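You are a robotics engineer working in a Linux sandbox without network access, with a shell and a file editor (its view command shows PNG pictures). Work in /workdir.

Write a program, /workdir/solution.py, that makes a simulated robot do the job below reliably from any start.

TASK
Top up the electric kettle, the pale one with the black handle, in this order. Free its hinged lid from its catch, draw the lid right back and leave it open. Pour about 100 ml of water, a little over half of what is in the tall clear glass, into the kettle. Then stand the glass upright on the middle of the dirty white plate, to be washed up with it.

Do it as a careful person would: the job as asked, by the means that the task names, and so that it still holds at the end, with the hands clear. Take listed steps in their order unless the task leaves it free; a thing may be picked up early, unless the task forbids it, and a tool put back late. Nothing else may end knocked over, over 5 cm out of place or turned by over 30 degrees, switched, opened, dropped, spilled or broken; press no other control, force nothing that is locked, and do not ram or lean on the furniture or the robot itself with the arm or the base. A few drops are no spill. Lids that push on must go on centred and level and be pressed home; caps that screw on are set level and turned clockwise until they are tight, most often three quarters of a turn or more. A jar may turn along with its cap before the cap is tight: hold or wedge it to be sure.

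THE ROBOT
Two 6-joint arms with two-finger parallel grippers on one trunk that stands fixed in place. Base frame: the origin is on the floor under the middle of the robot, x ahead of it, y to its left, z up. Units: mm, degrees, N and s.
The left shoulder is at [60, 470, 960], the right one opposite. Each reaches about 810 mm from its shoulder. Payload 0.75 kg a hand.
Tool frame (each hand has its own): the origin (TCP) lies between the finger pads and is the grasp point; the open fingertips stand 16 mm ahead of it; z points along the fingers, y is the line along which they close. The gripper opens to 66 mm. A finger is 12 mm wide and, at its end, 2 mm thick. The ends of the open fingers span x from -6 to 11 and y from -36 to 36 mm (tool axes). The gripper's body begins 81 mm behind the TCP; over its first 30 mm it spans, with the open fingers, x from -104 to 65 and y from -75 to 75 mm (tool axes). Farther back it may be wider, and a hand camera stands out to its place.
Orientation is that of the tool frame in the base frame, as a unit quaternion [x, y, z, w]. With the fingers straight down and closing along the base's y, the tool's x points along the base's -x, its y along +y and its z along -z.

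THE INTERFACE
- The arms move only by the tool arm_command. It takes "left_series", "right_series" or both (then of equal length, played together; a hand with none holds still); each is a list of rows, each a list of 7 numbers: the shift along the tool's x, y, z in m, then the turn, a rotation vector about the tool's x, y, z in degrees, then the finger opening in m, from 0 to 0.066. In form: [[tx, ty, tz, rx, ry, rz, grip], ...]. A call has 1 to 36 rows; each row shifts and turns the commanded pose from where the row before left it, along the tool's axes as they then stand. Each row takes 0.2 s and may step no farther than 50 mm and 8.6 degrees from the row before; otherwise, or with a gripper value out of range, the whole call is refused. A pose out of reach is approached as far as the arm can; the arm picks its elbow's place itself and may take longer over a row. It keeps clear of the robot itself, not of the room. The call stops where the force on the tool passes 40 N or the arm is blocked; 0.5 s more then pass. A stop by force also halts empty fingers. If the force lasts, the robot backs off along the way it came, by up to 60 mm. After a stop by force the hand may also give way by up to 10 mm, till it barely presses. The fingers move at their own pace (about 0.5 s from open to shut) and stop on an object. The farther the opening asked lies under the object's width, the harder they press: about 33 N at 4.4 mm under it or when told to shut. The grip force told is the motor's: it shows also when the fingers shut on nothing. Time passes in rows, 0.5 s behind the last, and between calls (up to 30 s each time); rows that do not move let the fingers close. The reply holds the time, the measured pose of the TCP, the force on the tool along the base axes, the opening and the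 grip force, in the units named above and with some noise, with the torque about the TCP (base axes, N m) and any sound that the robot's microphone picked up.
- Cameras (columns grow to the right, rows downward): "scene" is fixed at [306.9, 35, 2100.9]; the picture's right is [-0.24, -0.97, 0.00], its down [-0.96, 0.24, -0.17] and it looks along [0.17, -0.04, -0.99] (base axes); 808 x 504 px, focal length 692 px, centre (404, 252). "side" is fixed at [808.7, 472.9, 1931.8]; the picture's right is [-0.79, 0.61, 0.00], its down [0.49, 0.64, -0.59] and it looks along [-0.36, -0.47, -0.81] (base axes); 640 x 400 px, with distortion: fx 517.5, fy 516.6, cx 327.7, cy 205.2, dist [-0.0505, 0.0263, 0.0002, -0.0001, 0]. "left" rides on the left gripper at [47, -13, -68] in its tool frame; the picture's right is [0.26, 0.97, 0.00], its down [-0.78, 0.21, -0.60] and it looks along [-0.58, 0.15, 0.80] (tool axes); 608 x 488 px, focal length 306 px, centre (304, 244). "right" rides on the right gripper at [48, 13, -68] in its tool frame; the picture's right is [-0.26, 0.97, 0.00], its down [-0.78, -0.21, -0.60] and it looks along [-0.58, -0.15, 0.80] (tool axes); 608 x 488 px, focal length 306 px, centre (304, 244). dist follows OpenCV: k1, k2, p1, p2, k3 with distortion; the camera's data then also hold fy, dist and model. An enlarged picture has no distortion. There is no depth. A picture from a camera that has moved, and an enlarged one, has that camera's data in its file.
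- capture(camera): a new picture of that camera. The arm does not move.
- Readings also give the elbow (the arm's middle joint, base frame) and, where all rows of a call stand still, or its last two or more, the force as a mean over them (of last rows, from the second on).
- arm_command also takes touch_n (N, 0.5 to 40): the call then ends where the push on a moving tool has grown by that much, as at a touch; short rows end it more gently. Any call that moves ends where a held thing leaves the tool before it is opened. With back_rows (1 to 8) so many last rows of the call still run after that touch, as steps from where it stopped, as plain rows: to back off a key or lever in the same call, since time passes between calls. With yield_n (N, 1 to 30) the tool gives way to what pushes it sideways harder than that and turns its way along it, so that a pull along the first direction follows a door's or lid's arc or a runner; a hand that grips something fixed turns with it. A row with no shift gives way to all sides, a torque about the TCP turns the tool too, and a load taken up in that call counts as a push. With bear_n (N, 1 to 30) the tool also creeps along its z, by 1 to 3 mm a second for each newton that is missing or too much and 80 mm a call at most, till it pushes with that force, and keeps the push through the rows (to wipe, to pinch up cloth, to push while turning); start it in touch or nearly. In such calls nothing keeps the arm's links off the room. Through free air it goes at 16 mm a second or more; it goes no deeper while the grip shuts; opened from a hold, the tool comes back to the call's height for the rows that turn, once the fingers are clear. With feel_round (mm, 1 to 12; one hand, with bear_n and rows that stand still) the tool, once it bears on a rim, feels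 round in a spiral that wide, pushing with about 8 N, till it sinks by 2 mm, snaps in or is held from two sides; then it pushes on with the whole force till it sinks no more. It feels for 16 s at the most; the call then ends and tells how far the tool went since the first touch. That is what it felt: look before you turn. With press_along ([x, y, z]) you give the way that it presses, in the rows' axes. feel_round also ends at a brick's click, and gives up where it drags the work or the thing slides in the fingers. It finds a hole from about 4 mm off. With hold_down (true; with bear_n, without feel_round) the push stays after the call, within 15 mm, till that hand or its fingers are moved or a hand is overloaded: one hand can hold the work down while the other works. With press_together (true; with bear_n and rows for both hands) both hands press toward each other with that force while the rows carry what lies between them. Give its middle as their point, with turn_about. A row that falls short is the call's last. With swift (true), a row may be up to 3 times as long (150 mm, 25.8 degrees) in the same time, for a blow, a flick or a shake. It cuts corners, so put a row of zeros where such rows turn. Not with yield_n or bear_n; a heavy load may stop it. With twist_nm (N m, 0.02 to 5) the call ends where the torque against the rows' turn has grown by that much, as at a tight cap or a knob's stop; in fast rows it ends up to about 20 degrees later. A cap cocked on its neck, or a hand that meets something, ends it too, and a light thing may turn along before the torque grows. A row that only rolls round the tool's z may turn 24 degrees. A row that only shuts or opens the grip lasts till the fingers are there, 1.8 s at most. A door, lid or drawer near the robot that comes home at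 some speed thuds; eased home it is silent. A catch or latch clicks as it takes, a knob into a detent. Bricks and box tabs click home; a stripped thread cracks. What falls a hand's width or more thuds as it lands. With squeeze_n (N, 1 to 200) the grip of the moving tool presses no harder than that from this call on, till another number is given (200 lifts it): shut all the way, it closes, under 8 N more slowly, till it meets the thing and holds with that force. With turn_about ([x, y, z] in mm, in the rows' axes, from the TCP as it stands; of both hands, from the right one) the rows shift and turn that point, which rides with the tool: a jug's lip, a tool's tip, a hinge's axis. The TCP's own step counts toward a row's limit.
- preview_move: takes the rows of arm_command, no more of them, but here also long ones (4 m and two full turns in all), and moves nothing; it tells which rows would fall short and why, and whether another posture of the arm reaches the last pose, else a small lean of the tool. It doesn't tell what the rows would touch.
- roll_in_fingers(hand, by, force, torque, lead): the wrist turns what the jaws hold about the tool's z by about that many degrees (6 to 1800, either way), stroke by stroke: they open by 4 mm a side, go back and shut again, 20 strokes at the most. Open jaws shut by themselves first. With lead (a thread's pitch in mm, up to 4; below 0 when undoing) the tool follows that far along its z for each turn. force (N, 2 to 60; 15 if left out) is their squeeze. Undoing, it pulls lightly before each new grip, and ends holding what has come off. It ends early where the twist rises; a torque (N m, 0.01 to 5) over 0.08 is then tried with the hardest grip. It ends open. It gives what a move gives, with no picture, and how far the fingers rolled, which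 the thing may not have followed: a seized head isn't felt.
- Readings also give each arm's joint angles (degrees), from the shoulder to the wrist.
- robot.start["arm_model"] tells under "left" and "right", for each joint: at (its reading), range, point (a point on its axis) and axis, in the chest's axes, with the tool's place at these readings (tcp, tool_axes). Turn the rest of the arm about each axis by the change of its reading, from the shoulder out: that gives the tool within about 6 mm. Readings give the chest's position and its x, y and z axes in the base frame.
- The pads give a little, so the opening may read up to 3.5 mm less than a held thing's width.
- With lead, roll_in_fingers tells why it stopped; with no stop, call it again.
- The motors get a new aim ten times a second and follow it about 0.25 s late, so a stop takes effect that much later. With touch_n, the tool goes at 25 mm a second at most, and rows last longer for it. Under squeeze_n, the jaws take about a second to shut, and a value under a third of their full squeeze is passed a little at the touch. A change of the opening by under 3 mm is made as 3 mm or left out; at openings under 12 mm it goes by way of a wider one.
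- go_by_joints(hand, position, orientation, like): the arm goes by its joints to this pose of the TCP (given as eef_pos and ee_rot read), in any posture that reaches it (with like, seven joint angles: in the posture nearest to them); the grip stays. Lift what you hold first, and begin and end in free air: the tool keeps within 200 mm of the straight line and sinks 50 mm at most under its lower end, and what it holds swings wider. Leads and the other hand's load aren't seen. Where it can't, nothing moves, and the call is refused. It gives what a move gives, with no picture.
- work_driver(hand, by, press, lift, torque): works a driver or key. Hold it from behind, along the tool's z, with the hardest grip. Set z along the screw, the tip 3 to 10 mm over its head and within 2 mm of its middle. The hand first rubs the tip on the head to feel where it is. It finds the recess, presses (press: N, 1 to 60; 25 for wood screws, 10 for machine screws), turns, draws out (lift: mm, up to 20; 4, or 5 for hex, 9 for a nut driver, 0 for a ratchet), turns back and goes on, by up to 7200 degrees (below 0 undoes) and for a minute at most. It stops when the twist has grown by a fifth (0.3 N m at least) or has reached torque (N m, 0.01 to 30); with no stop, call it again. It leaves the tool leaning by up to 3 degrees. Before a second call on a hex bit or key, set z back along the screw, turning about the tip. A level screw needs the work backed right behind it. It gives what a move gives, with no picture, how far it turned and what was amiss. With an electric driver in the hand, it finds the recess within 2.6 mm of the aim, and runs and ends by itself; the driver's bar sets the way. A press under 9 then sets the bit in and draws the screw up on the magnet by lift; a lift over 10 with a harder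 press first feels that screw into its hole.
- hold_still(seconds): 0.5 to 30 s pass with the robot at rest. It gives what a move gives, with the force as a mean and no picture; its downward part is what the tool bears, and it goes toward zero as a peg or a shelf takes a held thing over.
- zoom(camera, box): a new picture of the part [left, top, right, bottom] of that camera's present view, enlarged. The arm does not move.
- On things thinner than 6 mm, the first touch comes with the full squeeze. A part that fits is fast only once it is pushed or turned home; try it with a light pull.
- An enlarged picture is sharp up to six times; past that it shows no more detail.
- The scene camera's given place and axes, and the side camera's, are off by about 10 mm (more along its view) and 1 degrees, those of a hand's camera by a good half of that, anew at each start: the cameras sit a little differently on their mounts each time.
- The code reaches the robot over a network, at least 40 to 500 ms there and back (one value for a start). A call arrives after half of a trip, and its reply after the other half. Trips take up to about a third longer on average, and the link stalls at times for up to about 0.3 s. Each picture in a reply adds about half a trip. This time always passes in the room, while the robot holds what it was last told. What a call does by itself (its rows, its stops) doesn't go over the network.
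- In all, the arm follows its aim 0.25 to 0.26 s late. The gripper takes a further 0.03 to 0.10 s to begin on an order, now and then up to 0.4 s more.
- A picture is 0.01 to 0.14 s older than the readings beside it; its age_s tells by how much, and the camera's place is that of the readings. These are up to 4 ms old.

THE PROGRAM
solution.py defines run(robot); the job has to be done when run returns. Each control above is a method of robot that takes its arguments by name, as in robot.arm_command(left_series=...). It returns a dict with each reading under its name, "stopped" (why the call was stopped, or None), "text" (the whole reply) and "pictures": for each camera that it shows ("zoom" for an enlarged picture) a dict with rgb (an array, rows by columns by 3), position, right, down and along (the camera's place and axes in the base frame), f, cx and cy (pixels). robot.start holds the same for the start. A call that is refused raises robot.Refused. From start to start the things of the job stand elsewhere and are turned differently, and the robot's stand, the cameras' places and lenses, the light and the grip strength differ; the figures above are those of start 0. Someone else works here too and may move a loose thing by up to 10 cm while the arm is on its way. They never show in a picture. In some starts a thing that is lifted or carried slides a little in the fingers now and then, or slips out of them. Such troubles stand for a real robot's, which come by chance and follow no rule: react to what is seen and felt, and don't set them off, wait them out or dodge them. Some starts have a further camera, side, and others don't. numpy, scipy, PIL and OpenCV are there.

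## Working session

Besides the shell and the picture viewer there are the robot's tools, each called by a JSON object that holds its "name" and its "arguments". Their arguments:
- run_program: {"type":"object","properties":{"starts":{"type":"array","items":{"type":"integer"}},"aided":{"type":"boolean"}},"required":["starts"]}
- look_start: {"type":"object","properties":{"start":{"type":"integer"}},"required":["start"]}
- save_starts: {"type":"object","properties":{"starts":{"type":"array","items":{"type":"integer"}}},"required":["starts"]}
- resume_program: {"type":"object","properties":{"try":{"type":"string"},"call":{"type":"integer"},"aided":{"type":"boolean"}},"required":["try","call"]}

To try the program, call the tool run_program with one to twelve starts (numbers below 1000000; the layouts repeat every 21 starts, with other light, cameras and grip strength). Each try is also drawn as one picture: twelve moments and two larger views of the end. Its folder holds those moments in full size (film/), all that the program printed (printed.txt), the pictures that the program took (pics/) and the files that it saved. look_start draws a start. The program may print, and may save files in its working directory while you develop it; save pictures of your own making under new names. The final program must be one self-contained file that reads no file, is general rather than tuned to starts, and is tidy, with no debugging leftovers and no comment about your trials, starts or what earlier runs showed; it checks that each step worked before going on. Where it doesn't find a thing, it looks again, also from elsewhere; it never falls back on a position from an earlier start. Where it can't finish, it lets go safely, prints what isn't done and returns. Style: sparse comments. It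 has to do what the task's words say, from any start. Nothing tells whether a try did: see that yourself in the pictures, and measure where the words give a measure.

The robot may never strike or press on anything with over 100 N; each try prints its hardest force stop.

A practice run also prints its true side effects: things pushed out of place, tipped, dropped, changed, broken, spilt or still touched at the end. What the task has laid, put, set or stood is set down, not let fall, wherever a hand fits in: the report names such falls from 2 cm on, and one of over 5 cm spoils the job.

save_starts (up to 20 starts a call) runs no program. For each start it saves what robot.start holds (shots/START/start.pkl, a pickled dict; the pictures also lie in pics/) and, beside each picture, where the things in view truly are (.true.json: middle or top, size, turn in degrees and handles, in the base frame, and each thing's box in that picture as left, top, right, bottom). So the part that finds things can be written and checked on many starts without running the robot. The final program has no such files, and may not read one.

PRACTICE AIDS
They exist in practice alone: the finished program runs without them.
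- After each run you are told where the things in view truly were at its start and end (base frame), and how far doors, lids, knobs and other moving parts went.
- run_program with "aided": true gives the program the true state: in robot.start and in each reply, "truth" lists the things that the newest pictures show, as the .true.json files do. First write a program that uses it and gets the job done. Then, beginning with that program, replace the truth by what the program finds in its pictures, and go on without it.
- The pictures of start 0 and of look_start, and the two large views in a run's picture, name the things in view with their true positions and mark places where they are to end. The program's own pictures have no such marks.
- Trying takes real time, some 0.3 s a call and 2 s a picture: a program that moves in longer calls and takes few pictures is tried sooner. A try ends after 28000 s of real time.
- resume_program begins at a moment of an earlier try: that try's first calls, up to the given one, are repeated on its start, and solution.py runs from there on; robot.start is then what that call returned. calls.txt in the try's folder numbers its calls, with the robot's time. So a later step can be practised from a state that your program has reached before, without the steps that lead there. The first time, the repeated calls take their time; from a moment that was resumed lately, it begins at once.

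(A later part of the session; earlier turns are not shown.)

```bash
cd /workdir; cat src/e_run.py
```

```text
# ---------------------------------------------------------------- the job

class Job:
    def __init__(self, robot):
        self.robot, self.room = robot, Room()
        self.left, self.right = self.arms = [Arm(robot, name, self.room) for name in ('left', 'right')]
        self.shifts = {}            # by thing: where a hand sees it, less where the scene camera does
        self.kettle_picture = None  # from above, when a hand last saw the kettle
        self.levels = []            # scores for the water's level, from each look since the glass was last tipped
        self.full_ml = None
        self.tipped = 0.0           # the farthest tilt so far
        self.todo = ['opening the lid', 'pouring the water', 'standing the glass on the plate']

    def other(self, arm):
        return self.right if arm is self.left else self.left

    def holder(self):
        return next((arm for arm in self.arms if arm.load is not None), None)

    def park(self, *arms):
        for arm in arms:
            arm.travel(PARKED)

    # ---- looking

    def overhead(self, point=None, half=None):
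        """The scene camera's picture, or an enlarged part of it round a point."""
        whole = View(self.robot.capture(camera='scene')['pictures']['scene'])
        if point is None:
            return whole
        size = np.array(whole.rgb.shape[1::-1])
        span = np.minimum(size / size[1] * half * whole.f / np.linalg.norm(point - whole.eye), size / 2)
        middle = whole.project(point).clip(span, size - span)
        box = [int(v) for v in (*(middle - span), *(middle + span))]
        return View(self.robot.zoom(camera='scene', box=box)['pictures']['zoom'])

    def shift(self, name, size):
        return np.pad(self.shifts.get(name, next(iter(self.shifts.values()), np.zeros(3))), (0, size - 3))

    def kettle_from_above(self):
        """The kettle's pose by the scene camera, or None."""
        near, value = find_body(self.overhead(), np.array([500, 0, COUNTER, 0, 0, 0, 0]), 520)
        if value < 0.68:
            return None
        view = self.overhead(near[:3] + 130 * UP, 170)
        pose = find_kettle(view, near, 6)
        pose[:3] += (pose[:3] + 170 * UP - view.eye) * (COUNTER - pose[2]) / (pose[2] + 170 - view.eye[2])
        return pose + self.shift('kettle', 7)

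    def plate_from_above(self):
        pose, value = find_plate(self.overhead(), np.array([500, 0, COUNTER, 0, 0, 0]), 560, 0)
        return pose + self.shift('plate', 6) if value > 0.8 else None

    def views_round(self, arm, foot, height, distance, dip):
        """Pictures of a place from a few viewpoints, and then of the places round it; each with its place."""
        if foot is None:
            foot = np.array([500, 150 * arm.side, COUNTER])
        for dx, dy in ((0, 0), (110, 0), (-110, 0), (0, -150), (0, 150), (0, -300), (0, 300)):
            place = foot[:3] + [dx, dy, 0]
            for q in itertools.islice(arm.viewpoints(place + height * UP, distance, dip), 0, 1 if dx or dy else 9, 4):
                try:
                    way = arm.route(q)
                except Trouble:
                    continue
                arm.travel(q, way)
                yield arm.look(), place

    def learn_shift(self, name, above, pose):
        if above is not None and apart(above, pose) < (30 if self.shifts else 70):
            self.shifts[name] = self.shift(name, 3) + pose[:3] - above[:3]

    def see_kettle(self, arm, anew):
        """Look at the kettle till two looks agree; anew where it may stand elsewhere."""
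        room, above = self.room, None
        if anew:
            self.park(*self.arms)
            above = self.kettle_from_above()
            if above is not None and (room.kettle is None or apart(above, room.kettle) > 25):
                room.kettle = above
        for view, place in self.views_round(arm, room.kettle, 150, 270, 32):
            pose = find_kettle(view, find_body(view, np.r_[place, 0, 0, 0, 0], 130)[0], 4)
            if sharpness(view, kettle_outline, pose) > 0.16:
                before, room.kettle = room.kettle, pose
                if before is not None and alike(before, pose):
                    self.kettle_picture = self.overhead()
                    return self.learn_shift('kettle', above, pose)
        raise Trouble('the kettle is not found')

    def kettle_stays(self):
        """Whether the kettle and its lid look from above as they did when a hand last saw them."""
        kettle = self.room.kettle - self.shift('kettle', 7)
        top = np.concatenate([ring(62, RIM, 3), swing(ring(50, 200, 3)[None], kettle[6:])[0]]).reshape(-1, 3)
        return likeness(self.kettle_picture, self.overhead(), kettle[:3] + top @ rz(kettle[5]).T) > 0.55

    def see_plate(self):
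        above = self.plate_from_above()
        if above is not None:
            self.room.plate = above
        for view, place in self.views_round(self.right, self.room.plate, 0, 380, 50):
            pose, _ = find_plate(view, np.r_[place, 0, 0, 0], 130, 4)
            if sharpness(view, plate_outline, pose) > 0.25:
                self.room.plate = pose
                return self.learn_shift('plate', above, pose)
        raise Trouble('the plate is not found')

    def could_stand(self, feet):
        return self.room.kettle_gap((feet + 20 * UP)[None])[0] > 12

    def see_glass(self, arm):
        room = self.room
        last = room.glass
        if last is None:
            last = (room.plate[:3] + room.kettle[:3]) / 2 + 28 * unit(room.kettle[:3] - room.plate[:3])
        for view, place in self.views_round(arm, last, 70, 280, 33):
            pose = find_glass(view, np.r_[place, 0, 0, 0], 150, self.could_stand)
            room.glass = pose if sharpness(view, glass_outline, pose) > 0.17 else None
            if room.glass is not None:
                return
        raise Trouble('the glass is not found')

    def survey(self):
        for arm in self.arms:
            arm.calibrate()
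            self.park(arm)
        self.room.kettle = self.kettle_from_above()
        if self.room.kettle is None:
            self.see_kettle(self.left, False)
            self.park(self.left)
        self.see_plate()
        self.see_glass(self.right)

    # ---- the lid

    def open_lid(self):
        if self.room.glass is None or self.room.plate is None:
            self.survey()
        arm = self.left
        self.see_kettle(arm, True)
        for attempt in range(5):
            if self.room.kettle[6] > LID_OPEN - 8:
                return
            plans = lid_plans(self.arms, self.room.kettle)
            if not plans or attempt == 4:
                break
            _, arm, pinch, parts = plans[attempt % len(plans)]
            self.park(self.other(arm))
            swung = self.swing_lid(arm, pinch, *parts)
            self.see_kettle(arm, not swung)
        raise Trouble('the lid could not be opened')

    def swing_lid(self, arm, pinch, way_in, arc, way_out):
        """Gives False where the kettle or its knob is not where it was seen."""
        room = self.room

        def follow(path, *pace):
            arm.follow(placed(room.kettle, path), *pace)

        arm.travel(arm.trace(placed(room.kettle, way_in + arc))[0])
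        for station in way_in[:2]:
            follow([station])
            view = arm.look()
            pose = fit_kettle(view, room.kettle, 3)
            if sharpness(view, kettle_outline, pose) < 0.11 or apart(pose, room.kettle) > 20:
                follow(way_in[:1])
                return False
            room.kettle = pose
        follow(way_in[1:2])
        arm.settle()
        follow(way_in[2:] + arc[:1], 8)
        if pinch:
            arm.settle()
            arm.set_grip(0, squeeze_n=18)
            arm.wait(0.8)
            if not 17 < arm.opening < 30:
                arm.set_grip(WIDE, squeeze_n=200)
                follow(way_in[::-1])
                return False
        follow(arc[1:], 5, 3.5)
        room.kettle[6] = LID_OPEN
        if pinch:
            arm.set_grip(50, squeeze_n=200)
        follow(way_out, 12)
        arm.set_grip(WIDE)
        return True

    # ---- the glass

    def see_load(self, arm):
        """Look how the glass sits in the fingers, and at the water in it."""
        view = arm.look(at_load=True)
        R = arm.R
        axis = R @ arm.load[1]
        lean = unit(np.cross(UP, axis)) * np.degrees(np.arccos(axis[2].clip(-1, 1)))
        pose = fit_held_glass(view, np.r_[arm.p + R @ arm.load[0], lean], arm.p, R[:, 1])
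        if sharpness(view, held_outline, pose) > 0.08:
            arm.load = R.T @ (pose[:3] - arm.p), R.T @ spin(pose[3:]) @ UP
            if arm.tilt() < 5:
                self.levels.append(level_scores(view, pose))

    def take(self, arm):
        """Get the glass into a hand; where that can't reach it, the other stands it nearer first."""
        other = self.other(arm)
        if arm.load is not None:
            return
        if other.load is None and self.room.glass is not None and grasp_plan(arm, self.room.glass[:3]) and self.pick_up(arm):
            return
        if other.load is not None or self.pick_up(other):
            self.set_down(other, self.free_spot(other, arm))
        if not self.pick_up(arm):
            raise Trouble(f'the {arm.name} hand cannot get at the glass')

    def pick_up(self, arm):
        """Gives False where the glass stands out of this hand's reach."""
        self.park(self.other(arm))
        for attempt in range(4):
            self.see_glass(arm)
            plan = grasp_plan(arm, self.room.glass[:3])
            if plan is None:
                return False
            if self.grasp(arm, *plan[1:]):
                return True
        raise Trouble('the glass could not be taken')

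    def grasp(self, arm, swerve, lifting_place):
        room = self.room
        slide = lifting_place - room.glass[:3]

        def station(back, up=0):
            return holding(arm, GRIP_LOAD, room.glass[:3] + UP * up, swerve, back)

        arm.travel(arm.usual(*station(115, 20)))
        for back, up, reach, sharp in ((115, 20, 12, 0.16), (66, 4, 6, 0.15), (34, 0, 3, 0.11)):
            arm.follow([station(back, up)])
            view = arm.look()
            pose = find_glass(view, room.glass, reach, self.could_stand)
            if sharpness(view, glass_outline, pose) < sharp:
                arm.follow([station(115, 20)])
                return False
            room.glass = pose
        arm.follow([station(32)])
        arm.settle(2)
        arm.follow([station(0)], 8)
        arm.set_grip(0)
        if arm.opening < 50:
            arm.set_grip(WIDE)
            arm.follow([station(115, 20)], 12)
            return False
        arm.load, room.held = GRIP_LOAD, True
        self.see_load(arm)
        if slide.any():
            room.glass[:3] += slide
            arm.follow([station(0, 3)], 5)
        arm.follow([station(0, 50)], 10)
        self.see_load(arm)
        if arm.goal[0][2] - arm.p[2] > 22:
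            arm.strength *= 0.975
            self.lower(arm, room.glass[:3], swerve)
        elif not arm.holds_well():
            self.set_down(arm, room.glass[:3])
        return arm.load is not None

    def carry(self, arm, goal):
        for attempt in range(3):
            arm.follow(carry_path(arm, goal), 22, 4)
            if abs(arm.q[3] - arm.usual(*goal)[3]) < 100:
                return
            arm.posture = arm.q

    def free_spot(self, giver, taker=None):
        """A free place on the counter where one hand can stand the glass and another pick it up."""
        room = self.room
        feet = [xyz(x, y, COUNTER) for x in room.front() + np.arange(5, 250, 20) for y in np.arange(-200, 200, 20)]
        feet = np.array(feet + [xyz(*room.glass[:2], COUNTER)] * bool(room.front() < room.glass[0]))
        least, spot = np.inf, None
        for foot, gap in zip(feet, room.glass_gap(feet)):
            ways = stances(giver, foot) if gap > 20 else []
            if ways:
                cost = ways[0][0] + max(0, 70 - gap) / 15 + apart(foot, room.glass) / 200
                plan = grasp_plan(taker, foot) if taker and cost < least else [0]
                if plan and cost + plan[0] < least:
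                    least, spot = cost + plan[0], foot
        if spot is None:
            raise Trouble('there is no free place for the glass')
        return spot

    def set_down(self, arm, foot, again=None):
        """Stand the glass on a foot; again gives that place anew, once the glass is over it."""
        for attempt in range(3):
            ways = stances(arm, foot, arm.load)
            if not ways:
                raise Trouble(f'the {arm.name} hand cannot stand the glass there')
            self.carry(arm, holding(arm, arm.load, foot + 50 * UP, ways[0][1]))
            before, foot = foot, again() if again else foot
            if apart(before, foot) < 10:
                break
        self.see_load(arm)
        arm.follow([holding(arm, arm.load, foot + 16 * UP, ways[0][1])], 10)
        arm.settle()
        self.lower(arm, foot, ways[0][1])

    def lower(self, arm, foot, swerve):
        """Lower the glass till the hand stays behind its aim, let go and draw back."""
        def station(up, back=0):
            return holding(arm, load, foot + UP * up, swerve, back)

        load = arm.load
        for down in range(4, 35, 5):
            arm.follow([station(-down)], 3)
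            short = arm.p[2] - arm.goal[0][2]
            if short > 5:
                break
        foot = foot + UP * (short - down)
        arm.load, self.room.held, self.room.glass = None, False, np.r_[foot, 0, 0, 0]
        arm.set_grip(WIDE)
        arm.follow([station(0, 45)], 8)
        arm.follow([station(20, 115)])

    # ---- pouring

    def pourer(self):
        """The arm that is to pour; the left one has to hand the glass over afterwards."""
        costs = {arm: plans[0][0] for arm in self.arms for plans in [pour_plans(arm, GRIP_LOAD)] if plans}
        if len(costs) == 2:
            try:
                self.free_spot(self.left, self.right)
                if not grasp_plan(self.left, self.room.glass[:3]):
                    self.free_spot(self.right, self.left)
                costs[self.left] += 3
            except Trouble:
                return self.right
        if not costs:
            raise Trouble('no hand can pour into the kettle')
        return min(costs, key=costs.get)

    def line_up(self, arm, pour=None):
        """Hold the glass upright beside the kettle's mouth, unless a pour has left it there; gives the way to pour."""
        for attempt in range(3):
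            load = arm.load
            if pour is None:
                plans = pour_plans(arm, load)
                if not plans:
                    raise Trouble(f'the {arm.name} hand cannot pour')
                pour = plans[0][1]
                self.check_kettle()
                self.carry(arm, pour.pose(load, 0))
            arm.wait(2)
            self.see_load(arm)
            if not arm.holds_well():
                break
            if np.linalg.norm(arm.load[0] - load[0]) < 8:
                return pour
            pour = None
        raise Trouble('the glass slides in the fingers')

    def check_kettle(self):
        if not self.kettle_stays():
            raise Trouble('the kettle or its lid has moved')

    def water_seen(self, expected, doubt):
        """The ml in the glass by its level, within some doubt of what is expected."""
        ml = np.array([water_ml(level) for level in LEVELS])
        score = sum(self.levels) / max(len(self.levels), 1)
        return ml[np.argmax(score - 0.1 * ((ml - expected) / doubt) ** 4)]

    def tip(self, arm, pour, target):
        """Tip the glass to a tilt, let the water run, and turn it upright again."""
        brim = min(max(tilt_keeping(self.full_ml), self.tipped), target) - 7
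        self.check_kettle()
        try:
            arm.follow(pour.path(arm.load, 0, brim), 15, 4)
            self.see_load(arm)
            arm.follow([pour.pose(arm.load, brim)], 10)
            arm.settle()
            tilt = target - 1.5 + np.clip(brim - arm.tilt(), -3, 3)
            arm.follow(pour.path(arm.load, brim, tilt), 5, 0.7)
            for _ in range(3):
                more = min(target - arm.tilt(), 3)
                if more < 0.3:
                    break
                arm.follow(pour.path(arm.load, tilt, tilt + more), 5, 0.5)
                tilt += more
            arm.wait(4)
        finally:
            if arm.load is not None:
                self.tipped, self.levels = max(self.tipped, arm.tilt()), []
                if arm.tilt() > brim:
                    arm.follow(pour.path(arm.load, arm.tilt(), brim)[1:], 10, 2.5)
                    arm.wait(1)
                arm.follow(pour.path(arm.load, min(arm.tilt(), brim), 0), 15, 4)

    def top_up(self):
        """Tip the glass as far as its shape says, a little short; then make up what its level shows missing."""
        arm = self.holder() or self.pourer()
        self.take(arm)
        pour = self.line_up(arm)
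        self.full_ml = self.full_ml or self.water_seen(POUR_ML / 0.55, 40)
        for attempt in range(4):
            by_tilt = min(self.full_ml, water_ml(tilt=self.tipped))
            missing = POUR_ML - self.full_ml + self.water_seen(by_tilt + 3, 16)
            keep = max(by_tilt - missing + (3 if missing > 50 else -2), self.full_ml - POUR_ML - 16)
            if missing < 6 or keep > by_tilt - 3 or attempt == 3:
                break
            self.tip(arm, pour, tilt_keeping(keep))
            pour = self.line_up(arm, pour)
        if abs(missing) > 20:
            print(f'Not done: the right amount of water ({POUR_ML - missing:.0f} ml were poured).')

    # ---- the plate

    def plate_middle(self):
        above = self.plate_from_above()
        if above is not None:
            self.room.plate = above
        return self.room.plate[:3] + PLATE_FLOOR * UP

    def stand_glass(self):
        self.take(self.right)
        self.set_down(self.right, self.plate_middle(), self.plate_middle)
        self.see_glass(self.right)
        self.park(*self.arms)
        if apart(self.room.glass, self.plate_middle()) > 18:
            raise Trouble('the glass does not stand on the middle of the plate')

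    # ---- all steps

    def let_go(self):
        """Stand the glass somewhere free, and take both hands away."""
        for arm in self.arms:
            if arm.lost:
                arm.regain()
        if self.holder():
            self.set_down(self.holder(), self.free_spot(self.holder()))
        for arm in self.arms:
            arm.back_off()
        self.park(*self.arms)

    def lid_stays_open(self):
        return self.kettle_picture is not None and self.room.kettle[6] > LID_OPEN - 8 and self.kettle_stays()

    def work(self):
        steps = dict(zip(self.todo, (self.open_lid, self.top_up, self.stand_glass)))
        lid, trouble = self.todo[0], None
        for attempt in range(6):
            try:
                if trouble:
                    self.let_go()
                if lid not in self.todo and not self.lid_stays_open():
                    self.todo.insert(0, lid)
                while self.todo:
                    steps[self.todo[0]]()
                    del self.todo[0]
                if self.lid_stays_open():
                    return None
                trouble = 'the kettle or its lid has moved'
            except Exception as caught:
                trouble = str(caught) or type(caught).__name__
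            self.let_go()
        return trouble


def run(robot):
    job = Job(robot)
    trouble = job.work()
    if trouble:
        print(f"Not done: {', '.join(job.todo) or 'the last check'} ({trouble}).")
```

```bash
cd /workdir; cat src/b_see.py
```

```text
# ---------------------------------------------------------------- matching outlines in pictures

K = 6   # points to a stroke of an outline


class View:
    """A picture with the place and axes of its camera."""

    def __init__(self, picture):
        self.rgb = np.asarray(picture['rgb'])[..., :3]
        self.f = picture['f']
        self.centre = np.array([picture['cx'], picture['cy']])
        self.eye = np.array(picture['position'], float)
        self.axes = np.array([picture[k] for k in ('right', 'down', 'along')], float).T
        self.clear = np.ones(self.rgb.shape[:2], np.float32)
        self.blurs = {}

    def pixels(self, d):
        return d[..., :2] / np.maximum(d[..., 2:], 5) * self.f + self.centre

    def project(self, points):
        return self.pixels((points - self.eye) @ self.axes)

    def hide(self, points):
        cv2.fillConvexPoly(self.clear, cv2.convexHull(self.project(points).astype(np.int32)), 0)

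    def blurred(self, sigma):
        if sigma not in self.blurs:
            self.blurs[sigma] = np.log(cv2.GaussianBlur(self.rgb.astype(np.float32), (0, 0), sigma) + 15)
        return self.blurs[sigma]

    def plain(self):
        rough = cv2.GaussianBlur(np.abs((self.blurred(1) - self.blurred(3)).mean(-1)), (0, 0), 2)
        return 1 / (1 + (rough / 0.025) ** 2)

    def scales(self, pose, mm):
        """Blurs from that many mm at the thing down to a pixel."""
        first = max(1.5, mm * self.f / np.linalg.norm(pose[:3] + 100 * UP - self.eye))
        return [round(s, 1) for s in np.geomspace(first, 1, 2 + int(np.log2(first)))]

    def across(self, uv, sigma):
        """Mean log colours left of, on and right of each stroke."""
        t = unit(uv[..., -1:, :] - uv[..., :1, :])
        n = np.stack([-t[..., 1], t[..., 0]], -1) * (1.3 * sigma + 0.3)
        return [np.einsum('mgkc->mgc', sample(self.blurred(sigma), uv + s * n)) / K for s in (-1, 0, 1)]

    def edge_strength(self, uv, sigma):
        """How well each stroke lies on a step or a thin line, from 0 to 1; hidden ones count as plain."""
        a, b, c = self.across(uv, sigma)
        e = np.sqrt(np.einsum('mgc->mg', (a - c) ** 2 + 0.6 * (a + c - 2 * b) ** 2) / 3)
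        shown = sample(self.clear, uv[:, :, K // 2], cv2.BORDER_CONSTANT)
        return shown * e / (e + 0.15) + 0.3 * (1 - shown)

    def shade(self, x, points, sigma):
        return sample(self.blurred(sigma), self.project(x[:, None, :3] + points)).mean(1)


def sample(image, uv, border=cv2.BORDER_REPLICATE):
    grid = (uv.reshape(len(uv), -1, 2) - 0.5).astype(np.float32)
    return cv2.remap(image, grid, None, cv2.INTER_LINEAR, borderMode=border).reshape(uv.shape[:-1] + image.shape[2:])


def steps(a, b, strokes):
    return a + (b - a) * (np.arange(strokes * K).reshape(strokes, K) + 0.5) / (strokes * K)


def ring(r, z, strokes, half=np.pi):
    t = steps(-half, half, strokes)
    return xyz(r * np.cos(t), r * np.sin(t), z)


def flanks(eye, radius, low, high, strokes):
    """The two side edges of an upright cone, seen from each eye."""
    cos = radius(eye[:, 2]) / np.hypot(eye[:, 0], eye[:, 1]).clip(1e-6)
    t = np.arctan2(eye[:, 1], eye[:, 0])[:, None] + np.arccos(cos.clip(-1, 1))[:, None] * [-1, 1]
    t, z = t[:, :, None, None], steps(low, high, strokes)
    sides = xyz(radius(z) * np.cos(t), radius(z) * np.sin(t), z)
    return sides.reshape(len(eye), -1, K, 3), (np.abs(cos) < 1)[:, None]


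def facing(eye, strokes, rise=0.115):
    mid = strokes[..., K // 2, :]
    return ((unit(mid * [1, 1, 0]) + rise * UP) * (eye[:, None] - mid)).sum(-1) > 0


def gather(eye, *parts):
    strokes = [np.broadcast_to(s, (len(eye),) + s.shape[-3:]) for s, _ in parts]
    weights = [np.broadcast_to(w, s.shape[:2]) for s, (_, w) in zip(strokes, parts)]
    return np.concatenate(strokes, 1), np.concatenate(weights, 1).astype(float)


def glass_outline(eye, x):
    floor, foot = ring(29.7, 14.2, 16), ring(28.8, 1, 12)
    return gather(eye, flanks(eye, glass_radius, 15, 148, 9), (ring(30.7, 149.2, 16), 1),
                  (floor, 1.5 * facing(eye, floor)), (foot, 0.4 * facing(eye, foot)))


def held_outline(eye, x):
    """From close by, the inner wall shows too above the water."""
    return gather(eye, glass_outline(eye, x), flanks(eye, lambda z: glass_radius(z) - GLASS_WALL, 95, 140, 3))


def plate_outline(eye, x):
    return gather(eye, (ring(134, 24, 36), 1))


def body_outline(eye, x):
    base = ring(78.2, 18, 10)
    return gather(eye, flanks(eye, kettle_radius, 25, 165, 3), (base, facing(eye, base)), (ring(58, 194, 10), 1))


def spouted(strokes):
    grow = 1 + 0.336 * (1 - np.abs(np.arctan2(strokes[..., 1], -strokes[..., 0])) / 0.59).clip(0) ** 1.8
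    return strokes * xyz(grow, grow, 1)


def past_body(eye, strokes):
    mid = strokes[..., K // 2, :]
    p = mid[:, :, None] + unit(eye[:, None] - mid)[:, :, None] * np.array([[10], [30], [60], [100], [150]])
    return ~((np.hypot(p[..., 0], p[..., 1]) < kettle_radius(p[..., 2]) - 2) & (p[..., 2] < RIM - 1)).any(-1)


def kettle_outline(eye, x):
    lid, shut = x[:, 6], x[:, 6:7] < 8
    lid_eye = swing(eye[:, None], -lid)[:, 0]
    base, band, rim = ring(78.2, 18, 20), spouted(ring(58.3, 192.4, 24)), spouted(ring(58.4, RIM, 24))
    edge, front = ring(58, 199.6, 14, 2.39), xyz(-42.5, steps(-35, 35, 4), 198.5)
    to_eye = unit(lid_eye - KNOB)
    wide = unit(np.cross(UP, to_eye))
    tall = np.cross(to_eye, wide) * np.sqrt(4.2 ** 2 + (11.2 ** 2 - 4.2 ** 2) * to_eye[:, 2:] ** 2)
    t = steps(0, 2 * np.pi, 8)[..., None]
    knob = KNOB + 11.2 * wide[:, None, None] * np.cos(t) + tall[:, None, None] * np.sin(t)
    run = np.diff(HANDLE, axis=0)
    bar = HANDLE[:-1, None] + run[:, None] * steps(0, 1, 1)[..., None]
    out = 11 * unit(np.cross(run, eye[:, None] - HANDLE[1:]))[:, :, None]
    bar = np.concatenate([bar + out, bar - out], 1)
    return gather(
        eye, flanks(eye, kettle_radius, 25, 165, 6), (base, facing(eye, base)), (band, facing(eye, band)),
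        (rim, np.where(rim[:, K // 2, 0] < -44, 1, 0.6 * ~shut) * ~facing(eye, rim, -0.3)),
        (swing(edge[None], lid), ~shut | ~facing(lid_eye, edge, -0.3)), (swing(front[None], lid), 1),
        (swing(knob, lid), 0.7 * (lid_eye[:, 2:] > 190)), (bar, past_body(eye, bar)))


def body_shade(view, x, sigma):
    d = view.eye - x[:, :3]
    t, z = np.arctan2(d[:, 1:2], d[:, :1]) + np.tile([-0.9, -0.3, 0.3, 0.9], 2), np.repeat([70, 140], 4)
    return view.shade(x, xyz(kettle_radius(z) * np.cos(t), kettle_radius(z) * np.sin(t), z), sigma)


def kettle_colours(view, x, sigma):
    """A pale body under a dark top."""
    dark = view.shade(x, ring(35, 198, 2).reshape(-1, 3), sigma)
    return 0.3 * (body_shade(view, x, sigma).min(1) - dark.max(1)).clip(-0.5, 0.7)


def dark_parts(view, x, sigma):
    """Lid and handle are dark and plain, unlike the speckled counter."""
    R = spin(x[:, 3:6])
    bar = np.broadcast_to((HANDLE[1:6] + HANDLE[2:7]) / 2, (len(x), 5, 3))
    shown = past_body(np.einsum('mji,mj->mi', R, view.eye - x[:, :3]), np.repeat(bar[:, :, None], K, 2))
    uv = view.project(x[:, None, :3] + np.concatenate([swing(ring(30, 203, 1), x[:, 6]), bar], 1) @ R.transpose(0, 2, 1))
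    darker = body_shade(view, x, sigma).mean(1)[:, None] - sample(view.blurred(sigma), uv).mean(-1)
    fit = (2 * darker - 0.8).clip(0, 1) * (0.3 + 0.7 * sample(view.plain, uv)) - 0.4
    return 0.15 * (fit * sample(view.clear, uv, cv2.BORDER_CONSTANT) * np.c_[np.ones((len(x), K)), shown]).mean(1)


def plate_colours(view, x, sigma):
    """A white dish with a stain, on the dark counter."""
    white, around, stain = (view.shade(x, ring(r, z, 4).reshape(-1, 3), sigma) for r, z in ((105, 18), (160, 0), (20, 6)))
    return 0.3 * (white.min(1) - around.max(1)).clip(-0.5, 0.7) + 0.2 * (white.min(1) - stain[:, 2]).clip(0, 0.3)


def drawn(view, outline, x):
    """Pixels and weights of an outline's strokes for each pose in x."""
    R = spin(x[:, 3:6])
    eye = np.einsum('mji,mj->mi', R, view.eye - x[:, :3])
    strokes, weight = outline(eye, x)
    d = (strokes.reshape(len(x), -1, 3) - eye[:, None]) @ (R.transpose(0, 2, 1) @ view.axes)
    return view.pixels(d).reshape(strokes.shape[:3] + (2,)), weight


def matcher(view, outline, colours=None):
    def score(x, sigma):
        uv, weight = drawn(view, outline, x)
        value = (view.edge_strength(uv, sigma) * weight).sum(1) / weight.sum(1).clip(1e-6)
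        return value + colours(view, x, sigma) if colours else value
    return score


def sharpness(view, outline, pose):
    """How much better the outline lies where it is than a few pixels aside."""
    uv, weight = drawn(view, outline, pose[None])
    t = np.linspace(0, 2 * np.pi, 12, endpoint=False)
    aside = view.edge_strength(uv + 9 * np.stack([np.cos(t), np.sin(t)], 1)[:, None, None], 1).mean(0)
    shown = weight[0] * sample(view.clear, uv[:, :, K // 2], cv2.BORDER_CONSTANT)[0]
    return float(((view.edge_strength(uv, 1)[0] - aside) * shown).sum() / max(shown.sum(), 0.4 * weight.sum(), 1))


def peaks(score, x, sigma, count, gap):
    """The best rows of x that lie apart from each other."""
    value = np.concatenate([score(x[i:i + 800], sigma) for i in range(0, len(x), 800)])
    out = []
    while len(out) < count and np.isfinite(value.max()):
        out.append(x[value.argmax()])
        value[np.linalg.norm(x - out[-1], axis=1) < gap] = -np.inf
    return out


def climb(score, seeds, spread, sigmas, count=160):
    """Cross-entropy search from each seed through ever sharper pictures; gives the best pose and its score."""
    free = np.flatnonzero(spread)
    spread = np.array(spread, float)[free]
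    share = np.log(count // 10 + 0.5) - np.log(np.arange(count // 10) + 1)
    share /= share.sum()
    fits = []
    for seed in seeds:
        x, cov = np.array(seed, float), np.eye(len(free))
        for sigma in np.repeat(sigmas, 4):
            d = RNG.standard_normal((count, len(free))) @ np.linalg.cholesky(cov).T
            tries = np.tile(x, (count, 1))
            tries[:, free] += d * spread
            value = score(tries, sigma) - 0.002 * (((tries - seed)[:, free] / spread) ** 2).sum(1)
            best = np.argsort(-value)[:len(share)]
            x = share @ tries[best]
            cov = 0.3 * cov + 0.7 * (d[best].T * share) @ d[best] + 1e-7 * np.eye(len(free))
        fits.append((x, float(score(x[None], sigmas[-1])[0])))
    return max(fits, key=lambda fit: fit[1])


def spots(centre, reach, step):
    t = np.arange(-reach, reach + 0.1, step)
    dx, dy = (a.ravel() for a in np.meshgrid(t, t))
    x = np.tile(np.array(centre, float), (len(dx), 1))
    x[:, :2] += np.stack([dx, dy], 1)
    return x[np.hypot(dx, dy) <= reach + 0.1]


def find_plate(view, near, reach, rise):
    score, sigmas = matcher(view, plate_outline, plate_colours), view.scales(near, 7)
    return climb(score, peaks(score, spots(near, reach, 9), sigmas[0], 3, 40), [6, 6, rise, 0, 0, 0], sigmas, 80)


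def find_body(view, near, reach):
    score, sigmas = matcher(view, body_outline, kettle_colours), view.scales(near, 4.5)
    return climb(score, peaks(score, spots(near, reach, 7), sigmas[0], 4, 40), [5, 5, 4, 0, 0, 0, 0], sigmas, 80)


def fit_kettle(view, near, rise):
    score = matcher(view, kettle_outline)
    return climb(score, [near] * 3, [4, 4, rise, 0, 0, 3, 4 * (near[6] > 0)], view.scales(near, 2.5))[0]


def find_kettle(view, body, rise):
    """The kettle's pose from the rough place of its body, whichever way it is turned, open or shut."""
    score, sigmas = matcher(view, kettle_outline, dark_parts), view.scales(body, 2.5)
    fits = []
    for lid in (0, LID_OPEN):
        grid = body + list(itertools.product((-3, 0, 3), (-3, 0, 3), (-4, 0, 4), [0], [0], range(0, 360, 6), [lid]))
        fits += [climb(score, [seed], [3, 3, rise, 0, 0, 4, 4 * (lid > 0)], sigmas, 120)
                 for seed in peaks(score, grid, sigmas[0], 7, 18)]
    return fit_kettle(view, max(fits, key=lambda fit: fit[1])[0], rise)


def alike(a, b):
    """Whether two poses of the kettle agree."""
    return apart(a, b) < 45 and abs((a[5] - b[5] + 180) % 360 - 180) < 15 and abs(a[6] - b[6]) < 20


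def likeness(then, now, points):
    """Correlation of the fine detail in two pictures of a fixed camera, within the outline of points."""
    inside = cv2.fillConvexPoly(np.zeros_like(now.clear), cv2.convexHull(now.project(points).astype(np.int32)), 1) > 0
    a, b = ((view.blurred(1) - view.blurred(3)).mean(-1)[inside] for view in (then, now))
    return float(np.corrcoef(a, b)[0, 1])


def find_glass(view, near, reach, free):
    score, sigmas = matcher(view, glass_outline), view.scales(near, 2)
    x = spots(near, reach, 3)
    x = x[free(x[:, :3])]
    if not len(x):
        return near
    return climb(score, peaks(score, x, sigmas[0], 8, 10), [2.5, 2.5, 3.5, 0, 0, 0], sigmas, 100)[0]


def fit_held_glass(view, near, grip, between):
    """The pose of the glass in the fingers, from where it last sat; between is the line along which they close."""
    score, axis = matcher(view, held_outline), spin(near[3:]) @ UP
    between = unit(between - axis * (between @ axis))
    frame = np.array([axis, between, np.cross(axis, between)])

    def poses(x):
        turn = x[:, 3:] @ frame[1:]
        return np.c_[grip + np.einsum('mij,mj->mi', spin(turn), near[:3] - grip + x[:, :3] @ frame), near[3:] + turn]

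    def likely(x, sigma):
        return score(poses(x), sigma) - 0.003 * np.log1p((x / [4, 1, 4, 1.5, 1]) ** 2).sum(1)

    grid = np.array(list(itertools.product(np.arange(-70, 12, 1.5), [0], range(-9, 10, 3), range(-12, 13, 4), [0])))
    seeds = [np.zeros(5)] + peaks(likely, grid, 2, 6, 5)
    return poses(climb(likely, seeds, [1.5, 0.7, 2, 2, 0.7], (2, 1.3, 1))[0][None])[0]


LEVELS = np.arange(22, 118, 0.25)


def level_outline(eye, x):
    line = ring(30.3, 0, 36)
    return gather(eye, (line, facing(eye, line, 0)))


def level_scores(view, glass):
    """For each height in an upright glass, how well the water's edge fits there."""
    x = np.pad(glass[:3] + LEVELS[:, None] * spin(glass[3:])[:, 2], ((0, 0), (0, 3)))
    return matcher(view, level_outline)(x, 1)


# ---------------------------------------------------------------- where a hand camera truly is

def nominal_mount(side):
    along = unit(np.array([-0.576, 0.154 * side, 0.803]))
    right = unit(np.cross(along, UP))
    return np.array([47.2, -12.7 * side, -67.8]), np.stack([right, np.cross(along, right), along], 1)


def finger_points(points, opening):
    """Points given from one finger's pad, on both fingers in the tool frame."""
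    return [(np.array(points, float) + [0, opening / 2, 0]) * [1, s, 1] for s in (1, -1)]


def finger_edges(opening):
    out = []
    for ends, strokes in (([(-1.6, 0, 16), (-21.3, 5.4, -40)], 8), ([(8.55, 0, 16), (-1.6, 0, 16)], 2),
                          ([(14.6, 14.9, -14), (8.55, 2, 16)], 6)):
        for (a, b), way in zip(finger_points(ends, opening), (1, -1)):
            out.append(a + (b - a) * steps(0.05, 0.95, strokes)[:, ::way, None])
    return np.concatenate(out)


def fit_mount(views, side):
    """Place and axes of a hand's camera in the tool frame, from the dark fingers' outlines, and the score."""
    eye, axes = nominal_mount(side)

    def score(x, sigma):
        total = 0
        for view, opening in views:
            d = finger_edges(opening).reshape(-1, 3) - (eye + x[:, :3] @ axes.T)[:, None]
            uv = view.pixels(d @ (spin(x[:, 3:]) @ axes)).reshape(len(x), -1, K, 2)
            inside, _, outside = view.across(uv, sigma)
            step = (np.exp(outside) - np.exp(inside)).mean(-1)
            total = total + (step / (np.abs(step) + 50)).mean(1)
        return total / len(views)

    t = np.arange(-12, 12.1, 1.5)
    grid = np.pad(np.stack(np.meshgrid(t, t, 2 * t), -1).reshape(-1, 3), ((0, 0), (0, 3)))
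    x, value = climb(score, peaks(score, grid, 4, 5, 5), [1.5, 1.5, 3, 0.35, 0.35, 0.35], (3, 1.8, 1, 0.7))
    return (eye + axes @ x[:3], spin(x[3:]) @ axes), value


def thin_lines(view):
    """Pixels on thin bright lines, with the lines' directions."""
    g = np.log(view.rgb[..., 2].astype(np.float32) + 12)
    gx, gy, xx, xy, yy = (ndi.gaussian_filter(g, 1.3, order=o) for o in ((0, 1), (1, 0), (0, 2), (1, 1), (2, 0)))
    half, angle = np.hypot((xx - yy) / 2, xy), 0.5 * np.arctan2(-2 * xy, yy - xx)
    bend, nx, ny = (xx + yy) / 2 - half, np.cos(angle), np.sin(angle)
    t = -(gx * nx + gy * ny) / np.minimum(bend, -1e-9)
    on = (bend < -0.008) & (np.abs(bend + 2 * half) < -0.45 * bend) & (np.abs(t * nx) < 0.5) & (np.abs(t * ny) < 0.5)
    on &= (ndi.minimum_filter(g, 9) > np.log(47)) & (view.clear > 0)
    v, u = np.nonzero(on)
    return np.stack([u + (t * nx)[on], v + (t * ny)[on]], 1) + 0.5, np.stack([-ny[on], nx[on]], 1)


def fit_tiles(view):
    """From the wall's diagonal 100 mm tiles: the turn that sets the camera's axes right, and the wall's x."""
    diagonals = np.array([[0, 1, 1], [0, 1, -1]]) / np.sqrt(2)
    uv, run = thin_lines(view)
    ray = unit(np.c_[(uv - view.centre) / view.f, np.ones(len(uv))] @ view.axes.T)
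    plane = unit(np.cross(ray, run @ view.axes[:, :2].T))
    miss = np.abs(plane @ diagonals.T) / np.sqrt(1.0001 - (ray @ diagonals.T) ** 2)
    keep = (miss.min(1) < 0.25) & (ray[:, 0] > 0.4) & (ray[:, 2] > -0.45)
    ray, family = ray[keep], miss.argmin(1)[keep]
    if len(ray) < 300:
        return None
    across = diagonals[1 - family]

    # The right turn makes both families of joints periodic on the wall.
    t = np.arange(-9, 9.1, 1.5)
    turns = np.stack(np.meshgrid(t, t, t), -1).reshape(-1, 3)
    turns = spin(turns[np.linalg.norm(turns, axis=1) < 10.6])
    few = slice(None, None, max(1, len(ray) // 1200))
    r = ray[few] @ turns.transpose(0, 2, 1)
    bins = np.round((r * across[few]).sum(2) / r[..., 0] * 128).astype(int) % 1024
    bins += 1024 * family[few] + 2048 * np.arange(len(turns))[:, None]
    rates = np.fft.rfftfreq(1024, 1 / 128)
    band = (rates > 3.2) & (rates < 12.5)
    waves = np.fft.rfft(np.bincount(bins.ravel(), minlength=2048 * len(turns)).reshape(-1, 2, 1024))[..., band]
    power = np.sqrt(np.abs(waves)).sum(1) / rates[band] ** 0.05
    i, j = np.unravel_index(power.argmax(), power.shape)
    E, rate, phase = turns[i], rates[band][j], -np.angle(waves[i, :, j]) / (2 * np.pi)

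    for k in range(24):
        r = ray @ E.T
        w = (r * across).sum(1) / r[:, 0]
        slope = (across - w[:, None] * [1, 0, 0]) / r[:, :1]
        px = view.f / rate / np.linalg.norm(slope, axis=1)
        off = ((w * rate - phase[family] + 0.5) % 1 - 0.5) * px
        J = np.c_[np.cross(r, slope) * rate, w, family - 1, -family] * px[:, None]
        weight = (1 - (off / max(1.4, 8 * 0.8 ** k)) ** 2).clip(0) ** 2
        H = J.T @ (J * weight[:, None]) + 1e-6 * np.eye(6)
        d = -np.linalg.solve(H, J.T @ (weight * off))
        E, rate, phase = spin(np.degrees(d[:3])) @ E, rate + d[3], phase + d[4:]
    hits = np.bincount(family[np.abs(off) < 1], minlength=2)
    doubt = np.degrees(np.sqrt(np.diag(np.linalg.inv(H))[:3].max()))
    if hits.min() < 120 or hits.sum() < 0.2 * len(ray) or doubt > 0.3 or not 3 < rate < 13:
        return None
    return E, view.eye[0] + 100 * rate
```

```bash
cd /workdir; cat src/dbg.py; for f in off c1 mc1 mc4; do echo "#### $f"; cat dev/$f.py; done; cat dev/build.sh dev/lg.sh
```

```text
# ======== development only
import pickle as _pk, traceback as _tb, time as _tm
np.set_printoptions(suppress=True, linewidth=170, precision=1)
_N = [0]; _LOG = []; _T = {}; _SUM = []; _COUNT = ('swing_lid', 'grasp', 'set_down', 'tip')
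def _keep(view, name, pose):
    _N[0] += 1
    _LOG.append(dict(n=_N[0], name=name, pose=np.array(pose), png=cv2.imencode('.png', view.rgb)[1], f=view.f, centre=view.centre, T=dict(_T), eye=view.eye, axes=view.axes, clear=np.packbits(view.clear > 0)))
    return _N[0]
def _log(*a):
    open('log.txt', 'a').write(' '.join(str(x) for x in a) + '\n')
_sharp = sharpness
def sharpness(view, outline, pose):
    v = _sharp(view, outline, pose); name = outline.__name__
    t = _T.get({'kettle_outline': 'kettle lid', 'glass_outline': 'tall glass', 'held_outline': 'tall glass', 'plate_outline': 'dinner plate'}.get(name))
    extra = ''
    if t:
        c = pose[:3] + (spin(pose[3:6]) @ UP * 75 if name in ('glass_outline', 'held_outline') else 0)
        ref = np.array(t['centre'], float)
        if name == 'kettle_outline':
            k = _T.get('electric kettle')
            if k:
                ref = np.r_[np.array(k['centre'][:2]) - 28.5 * rz(k['yaw'])[:2, 0], COUNTER]
                extra = f" dyaw {(pose[5] - k['yaw'] + 180) % 360 - 180:.1f} lid {t['now']}"
        if name == 'plate_outline': ref[2] = COUNTER
        extra = f'err {c - ref}' + extra + (f" tilt {t.get('tilt')}" if name in ('glass_outline', 'held_outline') else '')
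    _log(f'  #{_keep(view, name, pose)} {name} {pose} sharp {v:.2f} {extra}')
    return v
_level = level_scores
def level_scores(view, glass):
    r = _level(view, glass); v = LEVELS[r.argmax()]
    _log(f'  #{_keep(view, "level_outline", np.r_[glass[:3] + v * spin(glass[3:])[:, 2], 0, 0, 0])} level {v:.1f} ml {water_ml(v):.1f} score {r.max():.2f}'); _LOG[-1]['glass'] = glass; return r
def _wrap(cls, name, show=None):
    f = getattr(cls, name)
    def g(self, *a, **k):
        if not show: _log(name, *[x.name if isinstance(x, Arm) else x for x in a if not isinstance(x, (list, tuple))])
        try: r = f(self, *a, **k)
        except Trouble as e: _log('  TROUBLE in', name, e); _SUM.append(f'TROUBLE {e}'[:110]) if not getattr(e, 'told', 0) else 0; e.told = 1; raise
        except Exception as e: _log(_tb.format_exc()); _SUM.append('EXC ' + repr(e)); raise
        if name in _COUNT: _SUM.append(name + ':' + ''.join(x.name[0] for x in a if isinstance(x, Arm)) + ('' if r is None or r is True else '!'))
        if show: _log('  ->', name, str(show(self, r)).replace('array', ''))
        return r
    setattr(cls, name, g)
for _n in ('see_kettle', 'see_plate', 'see_glass', 'swing_lid', 'pick_up', 'grasp', 'set_down', 'tip', 'take', 'line_up', 'carry', 'let_go', 'open_lid', 'top_up', 'stand_glass'): _wrap(Job, _n)
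for _n in ('kettle_from_above', 'plate_from_above'): _wrap(Job, _n, lambda s, r: r)
_wrap(Job, 'see_load', lambda s, r: [(a.load[0] + GRIP_HEIGHT * a.load[1], (a.load[1] * 57.3), a.opening) for a in s.arms if a.load])
_wrap(Job, 'water_seen', lambda s, r: (_SUM.append(f'{r:.0f}ml' + (f'(t{s.tipped:.1f} m{water_ml(tilt=s.tipped):.0f})' if s.tipped else '')), round(r, 1), s.tipped))
_wrap(Arm, 'calibrate', lambda s, r: (s.name, s.mount[0], s.offset, s.room.wall))
_wrap(Arm, 'regain', lambda s, r: (s.name, s.q, s.p - s.goal[0]))
_wrap(Arm, 'travel', lambda s, r: (s.name, s.q, s.p - s.goal[0]))
_wrap(Arm, 'settle', lambda s, r: (s.name, s.q, s.p - s.goal[0], turn_of(s.R.T @ s.goal[1]), 'lead', s.lead*10))
_wrap(Arm, 'follow', lambda s, r: (s.name, s.q, s.p - s.goal[0]))
_wrap(Arm, 'set_grip', lambda s, r: s.opening)
_note = Arm.note
def _n2(self, reply):
    if 'sound' in reply['text'] or 'heard' in reply['text']: _log('  SOUND', [l for l in reply['text'].split('\n') if 'sound' in l or 'heard' in l])
    return _note(self, reply)
Arm.note = _n2
_lk = likeness
def likeness(*a):
    v = _lk(*a); _log('  likeness', round(v, 2)); return v
_fp = find_plate
def find_plate(view, near, reach, rise):
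    r = _fp(view, near, reach, rise); _log(f'  #{_keep(view, "plate_outline", r[0])} find_plate {r[0]} {r[1]:.2f}'); return r
_fb = find_body
def find_body(view, near, reach):
    r = _fb(view, near, reach); _log(f'  find_body {r[0]} {r[1]:.2f}'); return r
_ft = fit_tiles
def fit_tiles(view):
    r = _ft(view); _log('  tiles', r and (turn_of(r[0]), round(r[1]))); return r
_ls = least_squares
def least_squares(f, x, **k):
    r = _ls(f, x, **k); _log('  offsets', r.x, 'resid', r.fun[:-7] * .4); return r
_print = print
def print(*a): _log('  PRINT', *a); _print(*a) if a[0] != 'down' else None
_look = Arm.look
def _l2(self, **k):
    v = _look(self, **k); _log(f'  #{_keep(v, "look", np.zeros(6))} look {self.name} q {self.q}'); _LOG[-1].update(q=self.q, R=self.R, p=self.p, offset=self.offset, arm=self.name); return v
Arm.look = _l2
class _Spy:
    def __init__(s, r): s._r = r; s.start = r.start; s.Refused = r.Refused; s._see(r.start)
    def _see(s, reply):
        for t in reply.get('truth') or []: _T[t['name']] = t
    def __getattr__(s, n):
        f = getattr(s._r, n)
        def g(**k):
            try: r = f(**k)
            except s.Refused as e: _log('  REFUSED', n, e); raise
            s._see(r)
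            if 'left_force' in r: _LAST[0] = r
            if r.get('stopped'): _log('  STOPPED', r['stopped'])
            if 'out of reach' in r.get('text', ''): _log('  SHORT', [l for l in r['text'].split('\n') if 'out of reach' in l])
            return r
        return g
_REC = []; _FINE = [False]; _ROWS = [False]
_send = Arm.send
def _s2(self, poses, **o):
    for part in ([[p] for p in poses] if _FINE[0] else [poses]):
        try: _send(self, part, **o)
        finally:
            _REC.append(dict(arm=self.name, sent=self.sent, q=self.q.copy(), p=self.p, R=self.R, load=self.load, n=len(part), force=_LAST[0][self.name + '_force'], fine=_FINE[0], T=dict(_T), offset=self.offset))
        if _FINE[0] and 'electric kettle' in _T or _ROWS[0]:
            k = _T['electric kettle']
            _log('    row', self.p - self.goal[0], turn_of(self.goal[1].T @ self.R), 'F', _LAST[0][self.name + '_force'], 'open', self.opening, 'kettle', np.array(k['centre'][:2]) - 28.5 * rz(k['yaw'])[:2, 0], k['centre'][2], k['yaw'], k.get('tilt'), 'lid', _T['kettle lid']['now'], 'q', self.q)
Arm.send = _s2
_LAST = [None]
_run = run
def run(robot):
    try: _run(_Spy(robot))
    except Exception: print(_tb.format_exc()); _log(_tb.format_exc())
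    finally: _print(*_SUM); _pk.dump(_LOG, open('views.pkl', 'wb')); _pk.dump(_REC, open('rec.pkl', 'wb'))
#### off
import sys,glob,pickle,time,json; sys.path.insert(0,'/workdir/dev')
import numpy as np; np.set_printoptions(suppress=True,precision=1,linewidth=170)
import sol
from sol import *
class Fake:
    class Refused(Exception): pass
    def __init__(s,n): s.start=pickle.load(open(f'/workdir/shots/{n}/start.pkl','rb')); s.start.setdefault("stopped",None); s.start.setdefault("text","")
def layout(n,lid=LID_OPEN,rng=None):
    T=json.load(open(f'/workdir/shots/{n}/pics/000_scene.true.json'));T={a['name']:a for a in (T if isinstance(T,list) else T['things'])}
    job=Job(Fake(n)); r=job.room; k=T['electric kettle']
    r.kettle=np.r_[np.array(k['centre'][:2])-28.5*rz(k['yaw'])[:2,0],COUNTER,0,0,k['yaw'],lid]
    r.plate=np.r_[T['dinner plate']['centre'][:2],COUNTER,0,0,0]; r.glass=np.r_[T['tall glass']['centre'][:2],COUNTER,0,0,0]; r.wall=r.plate[0]+570 if n%21 else 1200
    for a in job.arms:
        if rng is not None: a.offset=rng.normal(0,1,6)*[.7,0,.7,3,1.5,3]
        put(a,a.links(PARKED)[:2],PARKED)
    if rng is not None: r.kettle[:3]+=rng.normal(0,1,3)*[5,5,3]
    return job
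def put(arm,pose,near=PARKED):
    arm.p,arm.R=pose; arm.q=arm.solve(*pose,near); arm.reading=pose; arm.rest()
#### c1
from off import *
def at(arm,pose): arm.p,arm.R=pose; arm.q=arm.usual(*pose); arm.reading=pose; arm.rest()
def carry(arm,a,b):
    r=arm.room; at(arm,a); arm.load=GRIP_LOAD; r.held=True; t0=time.time()
    try: w=carry_path(arm,b); qs=arm.trace(w,arm.q); o=f'{len(w)}(g{arm.room_left(qs).min():.0f},w{np.abs(np.diff(qs[:,3])).max():.0f},{time.time()-t0:.0f}s)'
    except Trouble as e: o='NOCARRY'
    arm.load=None; r.held=False; return o
def over(arm,foot): return holding(arm,GRIP_LOAD,foot+50*UP,stances(arm,foot)[0][1])
def pick(arm,foot):
    g=grasp_plan(arm,foot); o.append(f'{arm.name[0]}pick(sw{g[1]},slide{apart(g[2],foot):.0f})'); return holding(arm,GRIP_LOAD,g[2]+50*UP,g[1])
def spot(a,b):
    t0=time.time(); s=job.free_spot(a,b); o.append(f'HO{s[:2]}({time.time()-t0:.0f}s)'); return s
for n in range(int(sys.argv[1]),21,2):
    job=layout(n); r=job.room; L,R=job.arms; o=[f'{n:2}']
    try:
        arm=job.pourer(); c,p=pour_plans(arm,GRIP_LOAD)[0]; P=p.pose(GRIP_LOAD,0); foot=r.glass[:3]; plate=over(R,r.plate[:3]+6*UP); o.append(f'{arm.name} {c:.1f}')
        if not grasp_plan(arm,foot):
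            ot=job.other(arm); g=pick(ot,foot); foot=spot(ot,arm); o.append(carry(ot,g,over(ot,foot)))
        o.append(carry(arm,pick(arm,foot),P))
        if arm is L:
            foot=spot(L,R); o.append(carry(L,P,over(L,foot))); P=pick(R,foot)
        o.append(carry(R,P,plate))
    except Exception as e: o.append('FAIL '+repr(e))
    print(*o,flush=True)
#### mc1
from off import *
rng=np.random.default_rng(int(sys.argv[1]))
for n in range(int(sys.argv[1]),21,2):
    o=[];o2=[];t0=time.time()
    for k in range(5):
        job=layout(n,0,rng); job.room.kettle[:3]+=[4,0,5]; job.room.kettle[5]+=rng.normal(0,1.5)
        p=lid_plans(job.arms,job.room.kettle); o.append(f'{p[0][1].name[0]}{"kh"[not p[0][2]]}{p[0][0]:.1f}/{len(p)}' if p else '----')
        job.room.kettle[6]=82+rng.normal(1,2)
        load=(GRIP_LOAD[0]+rng.normal(0,1.5,3),unit(GRIP_LOAD[1]+rng.normal(0,.015,3)))
        ps=[pour_plans(a,load) for a in job.arms]; o2.append('|'.join(f'{p[0][0]:.1f}' if p else '-' for p in ps))
    print(f'{n:2}',*o,'  pour',*o2,f'{time.time()-t0:.0f}s',flush=True)
#### mc4
from off import *
from scipy.optimize import differential_evolution
class P2(Pour):
    def pose(self,load,tilt):
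        p,R=Pour.pose(self,load,tilt); return p-rz(self.toward)[:,0]*self.back*min(1,tilt/50),R
for n in map(int,sys.argv[1:]):
    job=layout(n); kettle=job.room.kettle; kettle[:3]+=[5,0,3]; kettle[6]=85; print(n,kettle)
    arm=job.left; load=arm.load=GRIP_LOAD; straight=bearing(kettle[:3]-arm.shoulder)
    def f(x,side,show=False):
        pour=P2(arm,straight+x[0],straight+x[0]+side*(90-x[1]),x[2],x[3]); pour.back=x[4]
        P=pour.path(load,0,84); qs=arm.trace(P)
        if qs is None: return 100
        lip=-x[3]*rz(kettle[5])[:,0]-(14+x[4])*rz(pour.toward)[:,0]
        g=arm.room_left(qs,('glass',),opening=61); st=arm.strain(qs).max()
        if show: print(side,x,'lip',np.linalg.norm(lip).round(),'st %.3f'%st,'q3',qs[:,2].min().round(),'q5',np.abs(qs[:,4]).min().round(),'\n   g',g.round(),'\n   noload',arm.room_left(qs,('glass','load'),opening=61).round())
        return -g.min()+max(0,st-1.005)*2000+max(0,np.linalg.norm(lip)-33)*3+max(0,9-np.abs(qs[:,4]).min())*3+max(0,45-qs[:,2].min())
    for side in (1,-1):
        r=differential_evolution(f,[(-80,80),(-30,70),(0,30),(0,30),(-10,20)],args=(side,),maxiter=22,popsize=12,seed=1,polish=False); f(r.x,side,True)
cd /workdir/src; cat a_base.py b_see.py c_arm.py d_job.py e_run.py > /workdir/dev/sol.py
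if [ "$1" = final ]; then cp /workdir/dev/sol.py /workdir/solution.py; else cat /workdir/dev/sol.py dbg.py $1 > /workdir/solution.py; fi
python3 -m py_compile /workdir/solution.py
sed -n "/^${2:-take}/,\$p" /workdir/runs/$1/log.txt | grep -v "> travel\|> follow\| look \|set_grip" | cut -c1-${3:-170}
```

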